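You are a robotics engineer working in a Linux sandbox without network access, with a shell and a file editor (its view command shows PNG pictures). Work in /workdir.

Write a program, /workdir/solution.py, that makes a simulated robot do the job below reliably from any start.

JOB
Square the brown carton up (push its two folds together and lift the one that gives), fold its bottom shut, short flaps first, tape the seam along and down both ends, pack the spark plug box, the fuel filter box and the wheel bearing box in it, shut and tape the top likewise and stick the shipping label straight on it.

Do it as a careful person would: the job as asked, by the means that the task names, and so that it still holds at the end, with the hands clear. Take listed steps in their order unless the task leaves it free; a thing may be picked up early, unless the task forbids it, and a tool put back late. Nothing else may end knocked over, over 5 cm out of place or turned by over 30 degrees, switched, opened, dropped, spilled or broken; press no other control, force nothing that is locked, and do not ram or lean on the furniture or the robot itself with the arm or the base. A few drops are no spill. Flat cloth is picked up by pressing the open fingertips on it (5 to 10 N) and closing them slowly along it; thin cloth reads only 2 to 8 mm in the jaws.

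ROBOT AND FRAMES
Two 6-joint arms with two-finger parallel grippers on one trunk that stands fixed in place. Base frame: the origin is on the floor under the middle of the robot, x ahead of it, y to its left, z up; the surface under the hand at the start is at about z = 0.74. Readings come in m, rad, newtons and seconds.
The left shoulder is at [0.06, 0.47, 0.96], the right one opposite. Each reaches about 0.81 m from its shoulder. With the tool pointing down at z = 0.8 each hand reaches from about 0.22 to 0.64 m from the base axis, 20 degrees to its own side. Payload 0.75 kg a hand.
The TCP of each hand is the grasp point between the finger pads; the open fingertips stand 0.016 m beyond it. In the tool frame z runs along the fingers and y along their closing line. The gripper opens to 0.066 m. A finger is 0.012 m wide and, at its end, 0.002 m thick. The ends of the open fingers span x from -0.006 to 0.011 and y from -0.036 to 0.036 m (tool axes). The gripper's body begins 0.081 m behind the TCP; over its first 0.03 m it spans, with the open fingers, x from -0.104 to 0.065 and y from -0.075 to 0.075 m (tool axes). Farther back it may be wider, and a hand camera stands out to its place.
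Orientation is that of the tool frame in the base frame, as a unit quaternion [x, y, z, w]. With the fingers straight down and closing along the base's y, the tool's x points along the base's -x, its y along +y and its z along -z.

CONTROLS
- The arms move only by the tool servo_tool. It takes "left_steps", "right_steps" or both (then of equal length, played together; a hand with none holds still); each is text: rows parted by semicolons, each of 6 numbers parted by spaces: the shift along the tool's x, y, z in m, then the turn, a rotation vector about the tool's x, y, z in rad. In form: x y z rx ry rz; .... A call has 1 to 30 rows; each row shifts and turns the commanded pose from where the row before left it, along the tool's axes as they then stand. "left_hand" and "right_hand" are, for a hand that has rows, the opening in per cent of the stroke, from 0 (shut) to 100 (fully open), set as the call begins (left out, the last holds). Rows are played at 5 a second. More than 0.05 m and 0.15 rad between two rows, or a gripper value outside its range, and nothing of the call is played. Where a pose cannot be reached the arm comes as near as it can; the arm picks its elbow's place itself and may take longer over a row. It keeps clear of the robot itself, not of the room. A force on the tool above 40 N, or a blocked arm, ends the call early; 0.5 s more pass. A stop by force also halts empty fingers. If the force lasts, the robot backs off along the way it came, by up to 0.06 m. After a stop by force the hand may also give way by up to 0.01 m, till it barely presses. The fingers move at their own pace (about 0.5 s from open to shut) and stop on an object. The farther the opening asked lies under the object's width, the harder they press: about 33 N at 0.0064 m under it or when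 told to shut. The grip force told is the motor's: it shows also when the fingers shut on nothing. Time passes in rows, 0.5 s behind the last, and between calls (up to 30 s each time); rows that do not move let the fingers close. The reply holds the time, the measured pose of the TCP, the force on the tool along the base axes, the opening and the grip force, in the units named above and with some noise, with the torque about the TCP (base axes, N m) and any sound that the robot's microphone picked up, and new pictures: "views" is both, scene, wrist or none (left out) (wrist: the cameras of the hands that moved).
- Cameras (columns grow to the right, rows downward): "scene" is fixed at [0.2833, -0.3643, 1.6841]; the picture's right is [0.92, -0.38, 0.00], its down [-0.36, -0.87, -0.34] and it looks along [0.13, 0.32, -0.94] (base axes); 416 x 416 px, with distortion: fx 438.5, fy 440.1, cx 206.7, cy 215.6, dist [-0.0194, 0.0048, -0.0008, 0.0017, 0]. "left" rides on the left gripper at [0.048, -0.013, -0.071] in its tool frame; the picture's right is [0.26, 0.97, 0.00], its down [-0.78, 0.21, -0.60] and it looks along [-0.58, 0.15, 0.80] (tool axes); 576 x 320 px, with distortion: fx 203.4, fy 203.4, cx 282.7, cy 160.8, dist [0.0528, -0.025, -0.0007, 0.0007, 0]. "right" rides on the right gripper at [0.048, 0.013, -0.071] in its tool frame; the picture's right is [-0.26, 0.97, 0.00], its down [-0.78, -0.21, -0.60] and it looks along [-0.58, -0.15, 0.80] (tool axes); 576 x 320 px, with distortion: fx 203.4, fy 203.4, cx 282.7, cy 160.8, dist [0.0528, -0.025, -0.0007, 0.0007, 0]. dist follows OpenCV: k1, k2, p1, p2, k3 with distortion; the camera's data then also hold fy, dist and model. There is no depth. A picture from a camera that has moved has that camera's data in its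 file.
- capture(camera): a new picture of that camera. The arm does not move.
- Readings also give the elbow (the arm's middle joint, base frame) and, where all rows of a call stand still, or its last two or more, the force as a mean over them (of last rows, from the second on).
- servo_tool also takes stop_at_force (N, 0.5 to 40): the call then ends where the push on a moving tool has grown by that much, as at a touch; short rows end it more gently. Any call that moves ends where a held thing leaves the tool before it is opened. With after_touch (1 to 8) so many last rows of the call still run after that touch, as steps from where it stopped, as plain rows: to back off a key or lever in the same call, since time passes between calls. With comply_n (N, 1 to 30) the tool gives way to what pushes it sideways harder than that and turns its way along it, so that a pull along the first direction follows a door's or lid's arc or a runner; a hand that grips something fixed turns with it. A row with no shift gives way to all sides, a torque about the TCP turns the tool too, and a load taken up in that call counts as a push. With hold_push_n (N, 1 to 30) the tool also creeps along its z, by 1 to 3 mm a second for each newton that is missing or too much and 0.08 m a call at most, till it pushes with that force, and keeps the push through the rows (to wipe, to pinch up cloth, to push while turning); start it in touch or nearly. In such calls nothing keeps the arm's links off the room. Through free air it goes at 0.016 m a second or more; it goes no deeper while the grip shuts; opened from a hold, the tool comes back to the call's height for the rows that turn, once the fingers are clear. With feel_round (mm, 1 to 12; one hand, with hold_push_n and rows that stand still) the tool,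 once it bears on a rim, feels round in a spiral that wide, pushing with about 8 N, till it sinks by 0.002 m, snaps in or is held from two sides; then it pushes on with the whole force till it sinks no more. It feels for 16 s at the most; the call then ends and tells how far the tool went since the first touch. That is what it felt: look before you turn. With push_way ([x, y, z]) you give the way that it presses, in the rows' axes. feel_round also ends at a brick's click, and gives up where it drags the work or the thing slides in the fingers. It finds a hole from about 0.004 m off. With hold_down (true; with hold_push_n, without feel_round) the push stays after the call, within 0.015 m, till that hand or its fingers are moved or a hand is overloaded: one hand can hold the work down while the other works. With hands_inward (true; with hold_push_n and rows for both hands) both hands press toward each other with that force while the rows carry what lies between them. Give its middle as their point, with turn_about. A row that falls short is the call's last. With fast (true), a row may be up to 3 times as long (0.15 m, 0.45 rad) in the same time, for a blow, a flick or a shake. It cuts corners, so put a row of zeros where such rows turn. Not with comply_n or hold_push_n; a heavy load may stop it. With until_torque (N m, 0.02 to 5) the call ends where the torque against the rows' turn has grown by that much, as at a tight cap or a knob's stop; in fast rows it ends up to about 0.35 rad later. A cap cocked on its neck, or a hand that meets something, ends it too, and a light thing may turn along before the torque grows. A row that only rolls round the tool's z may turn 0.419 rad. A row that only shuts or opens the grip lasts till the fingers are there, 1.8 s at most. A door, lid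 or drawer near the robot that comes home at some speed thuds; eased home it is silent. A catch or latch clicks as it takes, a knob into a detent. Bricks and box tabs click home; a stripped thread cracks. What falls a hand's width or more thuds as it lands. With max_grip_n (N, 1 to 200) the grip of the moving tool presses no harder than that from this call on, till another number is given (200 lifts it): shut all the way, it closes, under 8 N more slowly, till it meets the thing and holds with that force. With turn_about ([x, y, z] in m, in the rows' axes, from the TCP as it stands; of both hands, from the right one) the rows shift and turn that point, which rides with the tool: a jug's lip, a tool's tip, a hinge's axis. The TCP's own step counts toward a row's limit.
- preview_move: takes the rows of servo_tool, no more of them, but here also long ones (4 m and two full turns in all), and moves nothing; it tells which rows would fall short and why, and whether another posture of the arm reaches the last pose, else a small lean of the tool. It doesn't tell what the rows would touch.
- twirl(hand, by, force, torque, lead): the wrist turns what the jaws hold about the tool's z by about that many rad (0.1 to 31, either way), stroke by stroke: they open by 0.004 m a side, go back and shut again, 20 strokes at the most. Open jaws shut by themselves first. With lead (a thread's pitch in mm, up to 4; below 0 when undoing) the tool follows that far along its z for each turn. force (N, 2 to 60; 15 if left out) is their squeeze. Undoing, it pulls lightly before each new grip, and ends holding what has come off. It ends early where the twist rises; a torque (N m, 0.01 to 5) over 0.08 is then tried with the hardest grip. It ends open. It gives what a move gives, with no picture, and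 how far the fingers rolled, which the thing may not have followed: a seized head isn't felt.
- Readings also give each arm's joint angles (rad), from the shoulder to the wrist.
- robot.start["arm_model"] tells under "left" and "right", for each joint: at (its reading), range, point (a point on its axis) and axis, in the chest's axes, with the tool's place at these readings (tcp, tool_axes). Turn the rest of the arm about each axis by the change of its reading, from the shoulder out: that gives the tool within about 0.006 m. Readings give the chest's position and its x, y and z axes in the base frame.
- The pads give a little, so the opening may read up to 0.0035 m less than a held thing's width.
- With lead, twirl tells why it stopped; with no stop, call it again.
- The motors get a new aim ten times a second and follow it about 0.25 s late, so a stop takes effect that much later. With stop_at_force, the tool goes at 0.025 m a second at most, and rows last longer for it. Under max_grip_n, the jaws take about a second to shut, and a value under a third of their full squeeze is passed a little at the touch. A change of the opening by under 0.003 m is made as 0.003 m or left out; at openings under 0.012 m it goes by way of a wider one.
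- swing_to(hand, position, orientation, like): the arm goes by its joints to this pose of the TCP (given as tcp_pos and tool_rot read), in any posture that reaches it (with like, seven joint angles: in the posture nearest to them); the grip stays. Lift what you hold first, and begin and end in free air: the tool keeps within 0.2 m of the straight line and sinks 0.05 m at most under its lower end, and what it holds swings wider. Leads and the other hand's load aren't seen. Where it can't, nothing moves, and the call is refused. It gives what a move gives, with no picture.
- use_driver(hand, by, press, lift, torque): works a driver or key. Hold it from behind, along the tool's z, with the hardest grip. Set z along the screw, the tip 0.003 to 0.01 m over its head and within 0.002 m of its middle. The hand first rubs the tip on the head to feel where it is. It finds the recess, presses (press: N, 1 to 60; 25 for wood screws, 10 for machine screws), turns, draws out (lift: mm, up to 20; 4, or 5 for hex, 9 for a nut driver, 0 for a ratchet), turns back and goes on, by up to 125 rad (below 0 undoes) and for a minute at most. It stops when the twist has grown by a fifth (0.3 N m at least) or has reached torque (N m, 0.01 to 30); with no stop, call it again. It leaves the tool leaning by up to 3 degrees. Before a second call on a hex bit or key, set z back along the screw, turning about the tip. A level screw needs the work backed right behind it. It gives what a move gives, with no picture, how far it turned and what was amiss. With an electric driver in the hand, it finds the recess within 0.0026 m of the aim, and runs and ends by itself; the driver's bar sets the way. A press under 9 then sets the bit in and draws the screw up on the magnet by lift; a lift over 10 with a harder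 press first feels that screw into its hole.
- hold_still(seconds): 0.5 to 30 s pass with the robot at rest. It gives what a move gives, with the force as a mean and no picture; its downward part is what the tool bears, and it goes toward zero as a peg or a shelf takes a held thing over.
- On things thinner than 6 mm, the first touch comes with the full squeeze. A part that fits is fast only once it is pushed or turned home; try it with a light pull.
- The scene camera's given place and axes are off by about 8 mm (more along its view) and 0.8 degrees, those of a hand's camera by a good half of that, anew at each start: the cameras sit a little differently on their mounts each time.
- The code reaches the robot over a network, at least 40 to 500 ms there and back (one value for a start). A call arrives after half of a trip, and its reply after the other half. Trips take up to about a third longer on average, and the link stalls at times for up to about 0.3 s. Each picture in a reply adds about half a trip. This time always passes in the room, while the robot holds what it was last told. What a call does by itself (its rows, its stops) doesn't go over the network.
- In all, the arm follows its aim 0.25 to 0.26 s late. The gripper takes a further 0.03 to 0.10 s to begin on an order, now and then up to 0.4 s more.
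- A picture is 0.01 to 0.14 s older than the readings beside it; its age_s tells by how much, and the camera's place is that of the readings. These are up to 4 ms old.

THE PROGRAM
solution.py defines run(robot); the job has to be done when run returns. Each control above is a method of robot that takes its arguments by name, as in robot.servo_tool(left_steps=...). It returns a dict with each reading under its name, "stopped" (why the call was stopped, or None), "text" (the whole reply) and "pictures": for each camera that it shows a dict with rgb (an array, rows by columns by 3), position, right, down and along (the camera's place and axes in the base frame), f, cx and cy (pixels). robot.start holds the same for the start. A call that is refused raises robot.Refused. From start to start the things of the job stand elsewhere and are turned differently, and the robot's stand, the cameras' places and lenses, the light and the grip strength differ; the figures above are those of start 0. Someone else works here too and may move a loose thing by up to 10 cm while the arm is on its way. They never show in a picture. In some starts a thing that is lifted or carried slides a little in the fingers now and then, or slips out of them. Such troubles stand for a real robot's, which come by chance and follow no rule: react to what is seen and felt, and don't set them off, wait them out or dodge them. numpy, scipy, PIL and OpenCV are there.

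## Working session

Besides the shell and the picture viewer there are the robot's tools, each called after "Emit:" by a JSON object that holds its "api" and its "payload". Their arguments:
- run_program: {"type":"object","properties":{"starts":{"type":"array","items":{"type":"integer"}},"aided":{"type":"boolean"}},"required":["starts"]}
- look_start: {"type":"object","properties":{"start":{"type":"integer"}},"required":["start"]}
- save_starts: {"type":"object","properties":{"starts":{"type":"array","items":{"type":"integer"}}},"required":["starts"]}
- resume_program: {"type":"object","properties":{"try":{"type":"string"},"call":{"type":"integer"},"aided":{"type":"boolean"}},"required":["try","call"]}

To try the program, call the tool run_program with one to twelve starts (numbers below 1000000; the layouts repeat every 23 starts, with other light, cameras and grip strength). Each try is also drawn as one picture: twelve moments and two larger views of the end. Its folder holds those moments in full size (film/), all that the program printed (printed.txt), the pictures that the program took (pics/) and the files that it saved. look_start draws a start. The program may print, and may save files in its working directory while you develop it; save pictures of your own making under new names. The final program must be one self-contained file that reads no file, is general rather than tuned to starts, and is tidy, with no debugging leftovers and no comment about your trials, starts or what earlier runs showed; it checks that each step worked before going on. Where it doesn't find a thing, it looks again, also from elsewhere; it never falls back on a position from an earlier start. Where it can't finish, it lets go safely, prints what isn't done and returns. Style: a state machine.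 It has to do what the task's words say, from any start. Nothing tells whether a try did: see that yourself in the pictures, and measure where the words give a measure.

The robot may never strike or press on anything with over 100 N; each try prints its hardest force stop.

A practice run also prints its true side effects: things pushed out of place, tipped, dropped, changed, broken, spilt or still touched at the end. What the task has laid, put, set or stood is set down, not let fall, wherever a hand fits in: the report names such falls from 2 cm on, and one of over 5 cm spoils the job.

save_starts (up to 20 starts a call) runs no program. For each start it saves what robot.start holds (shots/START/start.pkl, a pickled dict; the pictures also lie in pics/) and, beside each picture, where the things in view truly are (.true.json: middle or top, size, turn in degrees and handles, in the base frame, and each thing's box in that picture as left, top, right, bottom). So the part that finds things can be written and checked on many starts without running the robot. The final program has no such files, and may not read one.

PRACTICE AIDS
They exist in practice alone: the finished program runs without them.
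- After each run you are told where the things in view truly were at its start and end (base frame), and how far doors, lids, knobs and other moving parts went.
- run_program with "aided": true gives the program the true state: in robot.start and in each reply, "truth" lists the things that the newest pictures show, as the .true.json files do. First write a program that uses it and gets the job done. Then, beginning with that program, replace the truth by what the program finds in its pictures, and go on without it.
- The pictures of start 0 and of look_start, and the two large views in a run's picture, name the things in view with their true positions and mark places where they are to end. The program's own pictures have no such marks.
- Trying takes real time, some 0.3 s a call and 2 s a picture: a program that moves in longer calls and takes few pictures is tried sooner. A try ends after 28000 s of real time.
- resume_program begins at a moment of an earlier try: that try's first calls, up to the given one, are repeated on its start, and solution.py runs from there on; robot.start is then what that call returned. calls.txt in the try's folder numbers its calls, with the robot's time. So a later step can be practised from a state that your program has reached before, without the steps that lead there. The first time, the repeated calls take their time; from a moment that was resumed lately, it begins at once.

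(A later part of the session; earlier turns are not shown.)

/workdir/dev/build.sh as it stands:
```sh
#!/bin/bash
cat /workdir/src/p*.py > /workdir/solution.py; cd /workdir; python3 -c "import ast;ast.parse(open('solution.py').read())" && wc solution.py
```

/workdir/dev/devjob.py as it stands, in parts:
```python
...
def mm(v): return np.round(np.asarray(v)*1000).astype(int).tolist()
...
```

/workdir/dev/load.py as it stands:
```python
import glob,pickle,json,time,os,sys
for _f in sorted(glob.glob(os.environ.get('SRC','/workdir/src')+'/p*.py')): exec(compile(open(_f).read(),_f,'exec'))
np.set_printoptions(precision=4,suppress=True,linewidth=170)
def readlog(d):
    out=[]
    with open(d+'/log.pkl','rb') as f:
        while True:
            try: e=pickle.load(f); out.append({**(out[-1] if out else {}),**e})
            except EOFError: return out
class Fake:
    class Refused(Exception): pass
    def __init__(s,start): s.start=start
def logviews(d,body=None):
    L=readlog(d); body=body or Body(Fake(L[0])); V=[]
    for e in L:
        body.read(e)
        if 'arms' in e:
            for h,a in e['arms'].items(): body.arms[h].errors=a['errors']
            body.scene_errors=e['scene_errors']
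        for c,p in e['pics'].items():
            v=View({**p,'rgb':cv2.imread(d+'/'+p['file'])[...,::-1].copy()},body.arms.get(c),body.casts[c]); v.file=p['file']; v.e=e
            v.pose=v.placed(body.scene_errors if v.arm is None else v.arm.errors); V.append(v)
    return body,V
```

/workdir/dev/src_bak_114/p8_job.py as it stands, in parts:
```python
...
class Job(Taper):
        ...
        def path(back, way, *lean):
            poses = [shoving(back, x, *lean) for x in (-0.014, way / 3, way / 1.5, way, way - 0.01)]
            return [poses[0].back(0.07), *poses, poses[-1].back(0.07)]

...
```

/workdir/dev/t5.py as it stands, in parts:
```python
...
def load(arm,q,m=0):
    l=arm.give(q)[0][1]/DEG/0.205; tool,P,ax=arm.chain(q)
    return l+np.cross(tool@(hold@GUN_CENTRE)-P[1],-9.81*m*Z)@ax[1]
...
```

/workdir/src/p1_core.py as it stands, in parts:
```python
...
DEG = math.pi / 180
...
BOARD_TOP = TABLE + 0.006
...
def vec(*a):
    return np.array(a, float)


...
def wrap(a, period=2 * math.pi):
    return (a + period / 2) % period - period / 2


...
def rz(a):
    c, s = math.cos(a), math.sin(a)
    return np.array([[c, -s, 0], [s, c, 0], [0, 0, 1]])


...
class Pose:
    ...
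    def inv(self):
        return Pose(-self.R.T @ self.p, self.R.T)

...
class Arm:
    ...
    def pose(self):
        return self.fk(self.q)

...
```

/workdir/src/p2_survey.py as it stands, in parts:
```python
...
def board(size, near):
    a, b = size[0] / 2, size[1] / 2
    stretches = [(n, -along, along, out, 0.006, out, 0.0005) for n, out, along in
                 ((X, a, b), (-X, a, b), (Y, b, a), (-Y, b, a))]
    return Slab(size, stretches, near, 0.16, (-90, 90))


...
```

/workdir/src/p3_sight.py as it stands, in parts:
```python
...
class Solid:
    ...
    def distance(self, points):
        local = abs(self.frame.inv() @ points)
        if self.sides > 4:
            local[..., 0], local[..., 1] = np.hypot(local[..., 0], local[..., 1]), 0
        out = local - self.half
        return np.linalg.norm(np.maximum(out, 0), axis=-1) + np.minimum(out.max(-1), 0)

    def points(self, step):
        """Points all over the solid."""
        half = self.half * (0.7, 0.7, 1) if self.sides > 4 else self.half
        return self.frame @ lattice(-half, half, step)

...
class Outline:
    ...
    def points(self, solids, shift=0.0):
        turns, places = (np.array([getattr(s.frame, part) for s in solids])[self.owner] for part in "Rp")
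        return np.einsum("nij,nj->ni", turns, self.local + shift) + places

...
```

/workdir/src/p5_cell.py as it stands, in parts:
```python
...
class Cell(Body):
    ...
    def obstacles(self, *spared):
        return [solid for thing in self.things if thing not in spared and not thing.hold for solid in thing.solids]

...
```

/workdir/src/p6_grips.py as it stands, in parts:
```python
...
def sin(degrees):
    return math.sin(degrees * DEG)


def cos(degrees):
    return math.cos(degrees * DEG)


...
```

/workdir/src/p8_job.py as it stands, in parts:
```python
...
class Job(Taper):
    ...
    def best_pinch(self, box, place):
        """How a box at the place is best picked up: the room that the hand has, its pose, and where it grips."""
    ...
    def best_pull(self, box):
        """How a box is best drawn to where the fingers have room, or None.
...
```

View /workdir/v/a.png

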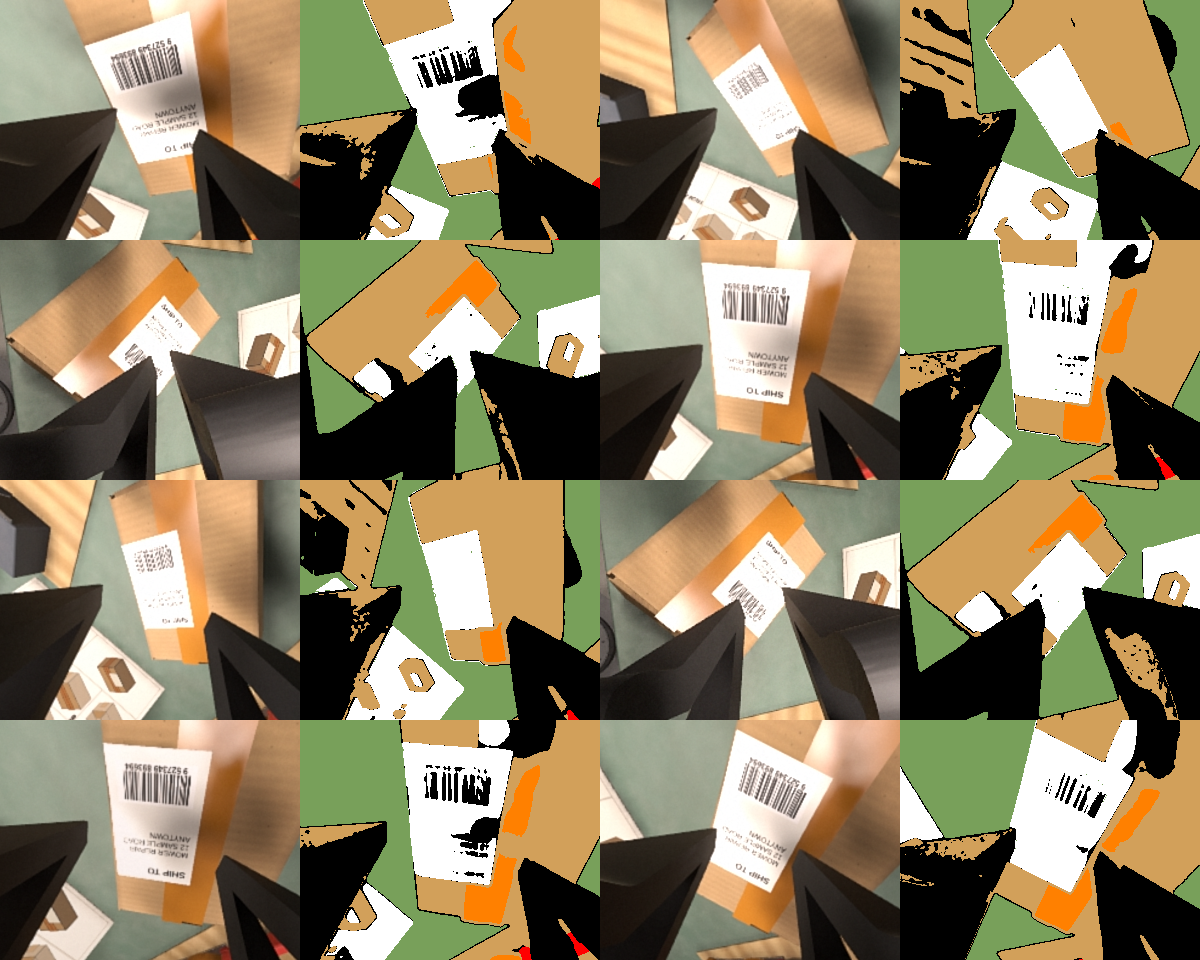

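```bash
cd /workdir; ls runs/126_start28 | head -40; tail -25 runs/126_start28/printed.txt | cut -c1-220; grep -n "def hooking" -A16 src/p6*; grep -n "def pinching" -A8 src/p6*;  grep -n "def tip_at" -A6 src/p6*; cat dev/devjob.py | head -80
```

```text
calls.txt
ck_044_make_room.pkl
ck_044_square.pkl
ck_072_stand_up.pkl
ck_092_place.pkl
ck_092_splay.pkl
ck_108_fold_short.pkl
ck_108_place.pkl
ck_132_fold_long.pkl
ck_153_fetch_gun.pkl
ck_168_tape.pkl
ck_211_return_gun.pkl
ck_221_check_seam.pkl
ck_226_lay_down.pkl
ck_247_stand_up.pkl
ck_247_turn_to_top.pkl
ck_269_place.pkl
ck_269_splay.pkl
ck_289_fetch_box.pkl
ck_289_place.pkl
ck_303_pack.pkl
ck_323_fetch_box.pkl
ck_323_place.pkl
ck_342_fetch_box.pkl
ck_349_free_box.pkl
ck_361_fetch_box.pkl
ck_368_free_box.pkl
ck_380_fetch_box.pkl
ck_387_free_box.pkl
ck_398_fetch_box.pkl
ck_405_free_box.pkl
ck_416_fetch_box.pkl
ck_423_free_box.pkl
ck_index.txt
film
film.png
log.pkl
log.txt
p0000_left.png
p0000_right.png
In fetch_box: there is no room for the fingers beside the fuel filter box.
In free_box: the fuel filter box lies where the fingers cannot get at it.
In free_box: the fuel filter box lies where the fingers cannot get at it.
In free_box: the fuel filter box lies where the fingers cannot get at it.
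In free_box: the fuel filter box lies where the fingers cannot get at it.
Giving up after 4 tries at free_box.
Not done: pack the fuel filter box; pack the wheel bearing box; shut and tape its top; stick the label straight on it.
152:def hooking(edge, way, veer, tilt):
153-    """Poses of fingers that reach across a box, dip behind its far upper edge, draw it back so far, and rise."""
154-    dip = -0.007 * math.tan((74 - tilt) * DEG)
155-    stations = ((-0.05, 0.03), (-0.02, 0.005), (0.007, 0.004), (0.007, dip), (0.007 - way, dip), (-0.008 - way, 0.03))
156-    return [edge @ corner_at(vec(x, 0, z), slant(veer, tilt), 0.01) for x, z in stations]
157-
158-
159-def dabbing(K, point):
160-    """The left fingertips on a point of the carton's top."""
161-    return resting(point, rz(K.yaw) @ slant(-90, 28))
162-
163-
164-def nipping(F, yaw, x, z, y=0.0):
165-    """Fingers above and below a label whose frame is F, turned by the yaw from its length."""
166-    return F @ tip_at(vec(x, y, z), ry(22 * DEG) @ rz(yaw * DEG) @ aim(X, Y)) @ Pose(-0.004 * X)
147:def pinching(B, height, heading, lean, along):
148-    """Fingers round the top of a box whose middle is at B."""
149-    return B @ Pose(R=rz(heading * DEG)) @ corner_at(vec(along, 0, height / 2 - 0.011), slant(0, lean))
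150-
151-
152-def hooking(edge, way, veer, tilt):
153-    """Poses of fingers that reach across a box, dip behind its far upper edge, draw it back so far, and rise."""
154-    dip = -0.007 * math.tan((74 - tilt) * DEG)
155-    stations = ((-0.05, 0.03), (-0.02, 0.005), (0.007, 0.004), (0.007, dip), (0.007 - way, dip), (-0.008 - way, 0.03))
"""Dev(Machine): logs, checkpoints per state (ck_<n>_<state>.pkl), resumes by clock+joints."""
from harness import *
import load
def mm(v): return np.round(np.asarray(v)*1000).astype(int).tolist()
def dg(v): return np.round(np.asarray(v)/DEG).astype(int).tolist()
def true_carton(T):
    g=lambda n:T.get(('brown carton '+n).strip())
    W={n:vec(*g(n)['centre']) for n in ('','back wall','left wall','right wall') if g(n)}
    fl=' '.join('%s%s%.0f'%(w[2][0].upper(),w[3][0],t['now']) for n,t in sorted(T.items()) for w in [n.split()] if n.endswith('flap') and abs(t['now'])>3)
    if len(W)<3: return 'walls %d %s'%(len(W),fl)
    for a,b,c,d in (('','back wall','left wall','right wall'),('left wall','right wall','','back wall')):
        for a,b in ((a,b),(b,a)):
            if a not in W: W[a]=W[c]+W[d]-W[b]
    c=np.mean(list(W.values()),0); x=W['left wall']-W['right wall']; y=W['']-W['back wall']
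    s=math.asin(np.clip(unit(x)@unit(y),-1,1))/DEG
    if abs(unit(x)[2])>0.03 or abs(unit(y)[2])>0.03: fl+=' rise%.0f/%.0f'%(math.asin(unit(x)[2])/DEG,math.asin(unit(y)[2])/DEG)
    if abs(unit(x)[2])<0.5: h=wrap(math.atan2(x[1],x[0]),math.pi)/DEG
    else: h=wrap(math.atan2(y[1],y[0])-math.pi/2,math.pi)/DEG
    return 'TRUE %s h%.1f s%.1f %s'%(mm(c),h,s,fl)
class Dev(Machine):
    STOP=None; RECOVER=False; QUIET=False
    def fit(s,thing,views):
        before=thing.pose; got=[]; real=load.refine
        def spy(*a,**k): r=real(*a,**k); got.append(r); got.append((thing.pose,thing.shape)); return r
        load.refine=spy
        try: ok=super().fit(thing,views)
        finally: load.refine=real
        if s.state!='take_stock' or not ok:
            (sh,n),(P,S)=got[:2]; d,a=before.gap(P); T=s.robot.fresh; t=''
            if thing.name=='carton': t='%s %s'%(dg(S[:5]),true_carton(T))
            else:
                nm={'flat carton':'brown carton','tape gun':'red tape gun','label':'shipping label'}.get(thing.name,thing.name)
                tt=[v for k,v in T.items() if k.endswith(nm)]
                if tt: t='TRUE %s y%.0f'%(mm(tt[0]['centre']),tt[0]['yaw'])
            say(' %d fit %s %s v%d %.2f/%d d%.0f,%.1f %s h%.1f %s'%(s.robot.n,thing.name[:6],'ok' if ok else 'NO',len(views),sh,n,d*1000,a/DEG,mm(P.p),math.atan2(-P.R[0,1],P.R[1,1])/DEG,t))
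        return ok
    def expect(s,arms,within,trouble):
        if max(a.miss for a in arms)>0.55*within:
            say(' %d exp %s: %s'%(s.robot.n,trouble[:22],' '.join('%s%s F%s'%(a.name[0],mm(a.pose.p-a.target.p),np.round(a.force).astype(int).tolist()) for a in arms)))
        super().expect(arms,within,trouble)
    def gauge(s,arm,*spread):
        before=arm.held.hold; super().gauge(arm,*spread); G=arm.pose@before; t=s.robot.fresh.get('red tape gun')
        if arm.held is s.gun: tr=gun_off(G,true_gun(t,G)) if t else ''
        else:
            t=[v for k,v in s.robot.fresh.items() if k.endswith(arm.held.name)]
            tr='%s yaw%.0f tilt%.0f'%(mm(G.inv()@vec(*t[0]['centre'])),wrap(t[0]['yaw']*DEG-G.yaw,math.pi/2)/DEG,t[0]['tilt']) if t else ''
        say(' %d gauge'%s.robot.n,gun_off(G,arm.held.pose),dg(arm.held.shape),'TRUE',tr)
    def take_aim(s):
        super().take_aim(); t=s.robot.fresh.get('red tape gun'); G=s.left.pose@s.gun.hold
        say(' %d aim'%s.robot.n,gun_off(G,s.gun.pose),'TRUE',gun_off(G,true_gun(t,G)) if t else '')
    def roll(s,*st,**k):
        super().roll(*st,**k); t=s.robot.fresh.get('red tape gun'); K=s.carton.pose; G=s.left.pose@s.gun.hold
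        if t: G=true_gun(t,G)
        k=K.inv()@G; say(' %d roll'%s.robot.n,[round(float(x),3) for x in st[-1]],'T' if t else 'm',mm(k.p),'lean %.0f ax %s'%(math.atan2(-k.R[0,0],-k.R[2,0])/DEG,dg(k.R[[0,2],2])),'r',mm(s.right.pose.p-s.right.target.p),'dw%.1f'%((s.left.width-s.handle_width)*1000))
    def tape_in(s,v):
        r=super().tape_in(v); keep=load.SEAM; d=np.arange(0.004,0.1,0.003); load.SEAM=np.r_[-END-SHEET-d,END+SHEET+d]
        try: f=super().tape_in(v).reshape(2,-1)
        finally: load.SEAM=keep
        if v.arm: say('  tape',v.arm.name[0],''.join('-.#'[int(x)+1] for x in r),'legs',[''.join('-.#'[int(x)+1] for x in row) for row in f if row.any()])
        return r
    TRACE={}
    def errs(s): return ' '.join('%s%s F%s'%(a.name[0],mm(a.pose.p-a.target.p),np.round(a.force).astype(int).tolist()) for a in s.both)
    def follow(s,arms,grip,stations,**o):
        k,cams=s.TRACE.get(grip.__name__,(0,()))
        if not k: return super().follow(arms,grip,stations,**o)
        for i in range(0,len(stations),k):
            super().follow(arms,grip,stations[i:i+k],**o); e=s.errs()
            for c in cams: s.look(c)
            say(' %d tr'%s.robot.n,[round(float(x),3) for x in stations[i:i+k][-1] if np.isscalar(x)][:3],e,true_carton(s.robot.fresh))
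    def checkpoint(s,name=None):
        if 'clock' not in s.robot.last: s.pause(0.5)
        px=s.robot; s.robot=None; e=px.last
        key=(round(e['clock'],2),tuple(np.round(s.left.q,3)),tuple(np.round(s.right.q,3)))
        fn='ck_%03d_%s.pkl'%(px.n,name or s.state); cls=s.__class__; s.__class__=Dev; pickle.dump((s,px.n),open(fn,'wb')); s.robot=px; s.__class__=cls
        with open('ck_index.txt','a') as f: f.write(json.dumps([key[0],key[1]+key[2],fn,px.n])+'\n')
    def step(s):
        if s.STOP and s.STOP(s): say('STOP before',s.state,s.end,'call',s.robot.n,'t%.0f'%s.robot.clock); s.state=None; return
        if s.robot.n: s.checkpoint()
        say('== %s %s call %d t%.0f'%(s.state,s.end,s.robot.n,s.robot.clock))
        super().step()
```

```bash
cd /workdir; sed -n 80,130p dev/devjob.py; grep -n "fit fuel\|fit wheel\|== f" runs/126_start28/log.txt | tail -22 | cut -c1-170; python3 - <<'E'
import cv2,glob,numpy as np
fs=sorted(f for f in glob.glob('runs/126_start28/p0*.png') if 322<=int(f.split('/p')[-1][:4])<=356)
print([f.split('/')[-1] for f in fs])
fs=[f for f in fs if 'right' in f][:6]
ims=[]
for f in fs:
    im=cv2.imread(f); cv2.putText(im,f[-15:],(4,14),0,0.5,(0,255,255),1); ims.append(cv2.resize(im,None,fx=0.8,fy=0.8))
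while len(ims)<6: ims.append(ims[0]*0)
cv2.imwrite('v/a.png',np.vstack([np.hstack(ims[:3]),np.hstack(ims[3:])]))
E
```

```text
        super().step()
    def recover(s,trouble):
        say('TROUBLE',s.state,s.end,'call',s.robot.n,trouble,[l.strip().split('/')[-1] for l in traceback.format_exc().splitlines() if '/src/p' in l][1:4])
        for c in ('scene','left','right'): s.look(c)
        say(true_carton(s.robot.fresh)); s.troubles=getattr(s,'troubles',0)+1
        if s.troubles>s.RECOVER: return None
        return super().recover(trouble)
def start(robot,cls=Dev):
    e=robot.start
    if e['clock']<0.5:
        px=Proxy(robot); j=cls(px); px.body=j; return j
    best=None
    for d,line in [(f.split('/')[-2],l) for f in sorted(glob.glob('/workdir/runs/*/ck_index.txt')) for l in open(f)]:
        t,q,fn,n=json.loads(line)
        qq=np.r_[np.delete(e['left_joint angles'],2),np.delete(e['right_joint angles'],2)] if 'left_joint angles' in e else np.array(q)
        miss=abs(t-e['clock'])+100*abs(qq-q).max()
        if best is None or miss<=best[0]: best=(miss,d,fn)
    j,n=pickle.load(open('/workdir/runs/%s/%s'%best[1:],'rb')); j.__class__=cls; j.troubles=0
    if 'blank' in j.__dict__ and j.carton is None: j.carton=j.blank
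    if not hasattr(j,'undone'): j.visits=Counter(); j.undone=Machine(robot).undone
    px=Proxy(robot,n); j.robot=px; px.body=j; j.read(e); say('RESUMED',best); return j
def go(robot,stop=None,recover=False,cls=Dev):
    try:
        j=start(robot,cls); cls.STOP=staticmethod(stop) if stop else None; cls.RECOVER=recover
        j.work(); say('END t%.0f wall %.0f calls %d'%(j.robot.clock,time.time()-j.robot.t0,j.robot.n),'undone',len(j.undone))
    except Exception: say(traceback.format_exc()[-1200:])
def true_gun(t,G):
    from scipy.optimize import least_squares
    def f(x):
        P=G@nudge(x)
        return np.r_[(P@vec(-0.141,0.05,0)-t['centre'])/0.0005,(P@vec(-0.234,0.033,0)-t['handles'][0])/0.0005,(math.acos(min(1,P.R[2,2]))/DEG-t['tilt'])/0.4,wrap(P.yaw-t['yaw']*DEG)/DEG/0.4*np.hypot(*P.R[:2,0]),x[3:]/0.1]
    return G@nudge(least_squares(f,np.zeros(6)).x)
def gun_off(G,P):
    D=G.inv()@P; return '%s %s'%(mm(D.p),np.round(rotvec(D.R)/DEG,1).tolist())
98: 348 fit fuel f ok v2 0.71/102 d7,1.0 [485, -286, 763] h-88.9 TRUE [484, -291, 763] y-90
99:== free_box top call 349 t512
100: 352 fit fuel f ok v2 0.69/89 d0,0.4 [484, -286, 763] h-88.5 TRUE [484, -291, 763] y-90
103:== fetch_box top call 361 t526
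104: 364 fit wheel  ok v2 0.78/120 d0,0.9 [416, -236, 758] h-88.3 TRUE [416, -240, 758] y-88
105: 367 fit fuel f ok v2 0.72/98 d1,0.3 [485, -286, 763] h-88.2 TRUE [484, -291, 763] y-90
106:== free_box top call 368 t532
107: 371 fit fuel f ok v2 0.68/95 d0,0.0 [484, -286, 763] h-88.3 TRUE [484, -291, 763] y-90
110:== fetch_box top call 380 t546
111: 383 fit wheel  ok v2 0.86/121 d0,0.3 [416, -236, 758] h-87.9 TRUE [416, -240, 758] y-88
112: 386 fit fuel f ok v2 0.73/93 d0,0.0 [485, -286, 763] h-88.3 TRUE [484, -291, 763] y-90
113:== free_box top call 387 t552
114: 390 fit fuel f ok v2 0.71/97 d0,0.1 [485, -286, 763] h-88.3 TRUE [484, -291, 763] y-90
117:== fetch_box top call 398 t562
118: 401 fit wheel  ok v2 0.83/120 d0,0.1 [416, -236, 758] h-87.9 TRUE [416, -240, 758] y-88
119: 404 fit fuel f ok v2 0.73/93 d0,0.1 [485, -286, 763] h-88.2 TRUE [484, -291, 763] y-90
120:== free_box top call 405 t568
121: 408 fit fuel f ok v2 0.67/98 d0,0.2 [484, -286, 763] h-88.5 TRUE [484, -291, 763] y-90
124:== fetch_box top call 416 t579
125: 419 fit wheel  ok v2 0.81/122 d0,0.2 [416, -236, 758] h-88.0 TRUE [416, -240, 758] y-88
126: 422 fit fuel f ok v2 0.69/90 d0,0.2 [485, -286, 763] h-88.3 TRUE [484, -291, 763] y-90
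127:== free_box top call 423 t585
['p0322_right.png', 'p0325_scene.png', 'p0326_right.png', 'p0329_scene.png', 'p0330_right.png', 'p0332_scene.png', 'p0333_right.png', 'p0334_scene.png', 'p0335_left.png', 'p0336_right.png', 'p0344_scene.png', 'p0345_right.png', 'p0347_scene.png', 'p0348_right.png', 'p0351_scene.png', 'p0352_right.png', 'p0353_scene.png', 'p0354_left.png', 'p0355_right.png']
```

View /workdir/v/a.png

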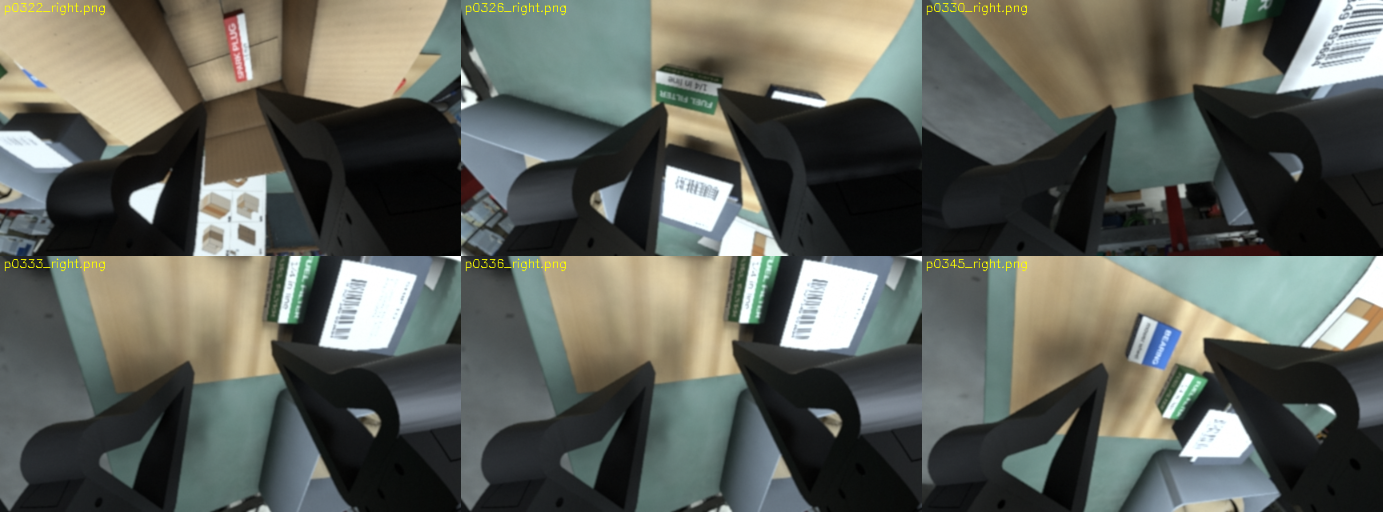

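```bash
cd /workdir; cat > dev/moved.py <<'E'
"""offline audit: a box is moved by up to 10 cm just before it is fetched; can all boxes still be got?"""
import sys; sys.path.insert(0,'/workdir/dev')
from devjob import *
import copy
from multiprocessing import Pool
def states():
    out=[]
    for d in sorted(glob.glob('/workdir/runs/126_start*')):
        for f in sorted(glob.glob(d+'/ck_*_fetch_box.pkl'))[:1]: out.append(f)
    return out
def solve(j):
    how=[]; stuck=0
    while j.boxes:
        box=j.boxes[0]
        if j.best_pinch(box,box.pose)[0]<0:
            pull=j.best_pull(box)
            if pull is None:
                stuck+=1; how.append('rot'); j.boxes=[*j.boxes[1:],box]
                if stuck>=len(j.boxes): return False,how
                continue
            how.append('pull')
        j.things.remove(box); j.boxes.pop(0); stuck=0
    return True,how
def case(f,seed):
    rng=np.random.default_rng(seed); j=pickle.load(open(f,'rb'))[0]; k=rng.integers(3)
    for b in j.boxes[:k]: j.things.remove(b)
    j.boxes=j.boxes[k:]; box=j.boxes[0]; board=j.spares_board.solids[0]
    for _ in range(200):
        a=rng.uniform(0,2*math.pi); r=rng.uniform(0.03,0.1)
        P=Pose(box.pose.p+r*vec(math.cos(a),math.sin(a),0),rz(rng.uniform(-0.3,0.3))@box.pose.R)
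        pts=P@box.fixed[0].points(0.006)
        solids=[s for s in j.obstacles(box,j.table,j.spares_board)]
        if min(s.distance(pts).min() for s in solids)>0.004 and board.distance(P.p-vec(0,0,P.p[2]-BOARD_TOP+0.002))<-0.001: break
    box.pose=P; return j,box
def one(a):
    cv2.setNumThreads(1); j,box=case(*a); rel=j.feeder.pose.inv()@box.pose; name=box.name
    return (*solve(j),a,name,mm(rel.p[:2]),round(wrap(rel.yaw,math.pi)/DEG))
if __name__=='__main__':
    S=states(); N=int(sys.argv[1])
    with Pool(2) as p: R=p.map(one,[(S[i%len(S)],i) for i in range(N)],1)
    print(Counter((r[0],tuple(r[1])) for r in R))
    for r in R:
        if not r[0]: print(r[2][0].split('/')[-2],r[2][1],*r[3:])
    j=pickle.load(open('/workdir/runs/126_start28/ck_349_free_box.pkl','rb'))[0]; print('126/28',mm((j.feeder.pose.inv()@j.boxes[0].pose).p),solve(j))
E
time OMP_NUM_THREADS=1 OPENBLAS_NUM_THREADS=1 timeout 560 python3 dev/moved.py 240
```

```text
Counter({(True, ()): 203, (True, ('pull',)): 37})
126/28 [-83, 22, 18] (True, ['rot', 'pull'])
real	0m20.419s
user	0m37.781s
sys	0m0.152s
```

```bash
cd /workdir; OMP_NUM_THREADS=1 OPENBLAS_NUM_THREADS=1 timeout 560 python3 dev/moved.py 2400; cat dev/use.sh; cat dev/f7.py; ls dev/f*.py | tr '\n' ' '
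```

```text
Counter({(True, ()): 2085, (True, ('pull',)): 291, (True, ('rot', 'pull')): 18, (False, ('rot', 'rot')): 4, (False, ('rot',)): 1, (True, ('rot',)): 1})
126_start26 716 fuel filter box [-88, -77] -85
126_start28 1521 fuel filter box [-76, 15] -86
126_start153 1674 wheel bearing box [-82, 11] 85
126_start109 1909 fuel filter box [-76, -50] -85
126_start94 2231 fuel filter box [-99, -74] -77
126/28 [-83, 22, 18] (True, ['rot', 'pull'])
#!/bin/bash
printf "import sys; sys.path.insert(0,'/workdir/dev')\n" > /workdir/solution.py; cat /workdir/dev/$1.py >> /workdir/solution.py; date
from devjob import *
def run(robot): go(robot,recover=6)
dev/f1.py dev/f10.py dev/f11.py dev/f12.py dev/f13.py dev/f14.py dev/f15.py dev/f16.py dev/f17.py dev/f2.py dev/f20.py dev/f21.py dev/f3.py dev/f4.py dev/f5.py dev/f6.py dev/f7.py dev/f8.py dev/f9.py dev/felt.py dev/fit1.py dev/fric.py 
```

```bash
cd /workdir; dev/use.sh f7; sed -n 345,352p runs/126_start28/calls.txt; cat runs/126_start28/ck_index.txt | tail -9 | cut -c1-20,100-200
```

```text
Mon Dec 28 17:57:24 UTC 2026
345 506.6 s capture
346 510.8 s servo_tool
347 510.9 s capture
348 511.0 s capture
349 512.3 s hold_still
350 513.2 s servo_tool
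351 513.3 s capture
352 513.4 s capture
[512.3, [0.532, -0.3k_349_free_box.pkl", 349]
[526.1, [0.452, -0.3361_fetch_box.pkl", 361]
[532.2, [0.45, -0.36_368_free_box.pkl", 368]
[546.0, [0.367, -0.1k_380_fetch_box.pkl", 380]
[551.7, [0.367, -0.1_387_free_box.pkl", 387]
[562.4, [0.365, -0.1k_398_fetch_box.pkl", 398]
[568.1, [0.365, -0.1_405_free_box.pkl", 405]
[579.0, [0.367, -0.1_416_fetch_box.pkl", 416]
[584.8, [0.367, -0.1423_free_box.pkl", 423]
```

Emit:
{"api": "resume_program", "payload": {"try": "126_start28", "call": 349, "aided": true}}

```text
start 28: the program ran to its end; ended at 1000 s after 337 calls; force stops 0; side effects: none; picture: runs/129_start28/film.png
truly, at the start (base frame, m): spark plug box middle [0.339, -0.328, 0.759], turned -88.0 degrees; brown carton inside top [0.379, 0.082, 0.818], turned -88.0 degrees; fuel filter box middle [0.415, -0.351, 0.763], turned -88.0 degrees; wheel bearing box middle [0.416, -0.241, 0.758], turned -88.0 degrees; shipping label middle [0.544, -0.312, 0.821], turned -88.0 degrees; brown carton back bottom flap middle [0.34, -0.069, 0.751], turned to 0.0 degrees (shut 90.0, open 0.0); brown carton front bottom flap middle [0.335, 0.081, 0.742], turned to 0.0 degrees (shut 90.0, open 0.0); brown carton left bottom flap middle [0.337, 0.116, 0.748], turned to 0.0 degrees (shut 90.0, open 0.0); brown carton back wall middle [0.429, -0.066, 0.751], turned to 178.0 degrees (shut 90.0, open 0.0); brown carton left wall middle [0.422, 0.119, 0.748], turned to 2.0 degrees (shut 90.0, open 0.0); brown carton right bottom flap middle [0.345, -0.104, 0.744], turned to -0.0 degrees (shut 90.0, open 0.0); brown carton right wall middle [0.43, -0.101, 0.744], turned to 2.0 degrees (shut 90.0, open 0.0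); brown carton back top flap middle [0.517, -0.063, 0.751], turned to 0.0 degrees (shut 90.0, open 0.0); brown carton front top flap middle [0.512, 0.087, 0.742], turned to 0.0 degrees (shut 90.0, open 0.0); brown carton left top flap middle [0.507, 0.122, 0.748], turned to 0.0 degrees (shut 90.0, open 0.0); spares board middle [0.463, -0.294, 0.743], turned -88.0 degrees
truly, at the end (base frame, m): brown carton middle [0.369, 0.116, 0.792], turned 42.0 degrees; shipping label middle [0.447, 0.037, 0.845], turned -47.0 degrees; spares board middle [0.463, -0.294, 0.743], turned -88.0 degrees
truly, parts that move: brown carton back bottom flap turns from 90 (shut) to 0 (open) degrees: 0 at the start, -43.3 to 90.3 on the way, 90 at the end; brown carton front bottom flap turns from 90 (shut) to 0 (open) degrees: 0 at the start, -42.2 to 90.3 on the way, 90.1 at the end; brown carton left bottom flap turns from 90 (shut) to 0 (open) degrees: 0 at the start, 0 to 153.5 on the way, 89.8 at the end; brown carton back wall turns from 90 (shut) to 0 (open) degrees: 178 at the start, 45 to 178 on the way, 92.5 at the end; brown carton left wall turns from 90 (shut) to 0 (open) degrees: 2 at the start, 2 to 135 on the way, 87.5 at the end; brown carton right bottom flap turns from 90 (shut) to 0 (open) degrees: -0 at the start, -0 to 152.5 on the way, 89.8 at the end; brown carton right wall turns from 90 (shut) to 0 (open) degrees: 2 at the start, 2 to 135 on the way, 87.5 at the end; brown carton back top flap turns from 90 (shut) to 0 (open) degrees: 0 at the start, -112.8 to 90.3 on the way, 90.3 at the end
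In free_box: the fuel filter box lies where the fingers cannot get at it.
The job is done.
```

```bash
cd /workdir; grep -n "==\|TROUBLE\|fit fuel\|tape \|fit label" runs/129_start28/log.txt | cut -c1-150 | head -50; dev/build.sh; awk 'length>120' solution.py | wc -l; python3 -m pyflakes solution.py 2>&1 | head -3; diff dev/solution_128.py solution.py
```

```text
2:== free_box top call 349 t512
3: 352 fit fuel f ok v2 0.69/91 d0,0.6 [485, -286, 763] h-88.3 TRUE [484, -291, 763] y-90
4:TROUBLE free_box top call 352 the fuel filter box lies where the fingers cannot get at it ['p8_job.py", line 315, in free_box']
6:== fetch_box top call 361 t526
7: 364 fit fuel f ok v2 0.70/97 d0,0.0 [485, -286, 763] h-88.3 TRUE [484, -291, 763] y-90
10:== pack top call 376 t544
14:== place top call 390 t560
15:== fetch_box top call 390 t560
16: 393 fit fuel f ok v2 0.71/90 d0,0.2 [485, -286, 763] h-88.4 TRUE [484, -291, 763] y-90
17:== free_box top call 394 t568
18: 397 fit fuel f ok v2 0.67/85 d0,0.1 [485, -286, 763] h-88.4 TRUE [484, -291, 763] y-90
19:== fetch_box top call 408 t591
20: 411 fit fuel f ok v2 0.77/91 d3,1.2 [417, -286, 763] h-87.2 TRUE [416, -291, 763] y-90
21: 416 fit fuel f ok v2 0.90/71 d1,1.7 [416, -285, 763] h-88.9 TRUE [416, -291, 763] y-90
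22:== pack top call 423 t609
26:== place top call 439 t627
29:== place top call 460 t660
30:== fold_short top call 460 t660
34:== fold_long top call 484 t689
37:== place top call 504 t715
40:== place top call 524 t740
41:== fold_long top call 524 t740
44:== fetch_gun top call 543 t765
45: 546 fit tape g ok v2 0.78/254 d5,1.5 [678, 278, 775] h1.8 TRUE [536, 320, 775] y2
46: 552 fit tape g ok v2 0.70/229 d2,0.4 [676, 279, 775] h2.2 TRUE [536, 320, 775] y2
48:== tape top call 560 t790
85:== return_gun top call 602 t879
87:== check_seam top call 614 t900
89:  tape l ....############# legs ['################################']
90:  tape r ##############... legs ['################################']
91:== fetch_label top call 619 t904
92: 622 fit label ok v2 0.98/64 d2,0.1 [545, -305, 821] h2.1 TRUE [544, -311, 821] y-88
93: 628 fit label ok v2 0.97/62 d3,0.0 [542, -306, 821] h2.2 TRUE [544, -311, 821] y-88
94:== stick_label top call 634 t927
96:== press_label top call 651 t956
97: 654 fit label ok v2 0.66/99 d2,0.3 [446, 40, 845] h42.8 TRUE [447, 37, 846] y-47
98: 684 fit label ok v2 0.67/98 d0,0.1 [446, 40, 845] h42.7 TRUE [447, 37, 845] y-47
100:== finish top call 685 t996
  2371  14830 117566 solution.py
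0
python3.13: No module named pyflakes
351c351,352
<         return (np.select(list(tests.values()), list(tests)) * (light > 3.4)).astype(np.uint8)
---
>         colours = np.select(list(tests.values()), list(tests)) * (light > 3.4)
>         return np.where(self.smooth.min(2) > 215, WHITE, colours).astype(np.uint8)      # glare has lost its cast
563c564
<     views[0].cast += np.clip(green - (4.75, -0.16, 0.07), (-0.5, -0.1, -0.12), (0.5, 0.1, 0.12))
---
>     views[0].cast += np.clip(green - (4.75, -0.16, 0.07), (-0.6, -0.16, -0.2), (0.6, 0.16, 0.2))
1932a1934
>         self.carton.taped = True
1994c1996,1997
<         carton.taped = True
---
>         if not carton.taped:
>             raise Trouble("no strip was laid along the seam")
```

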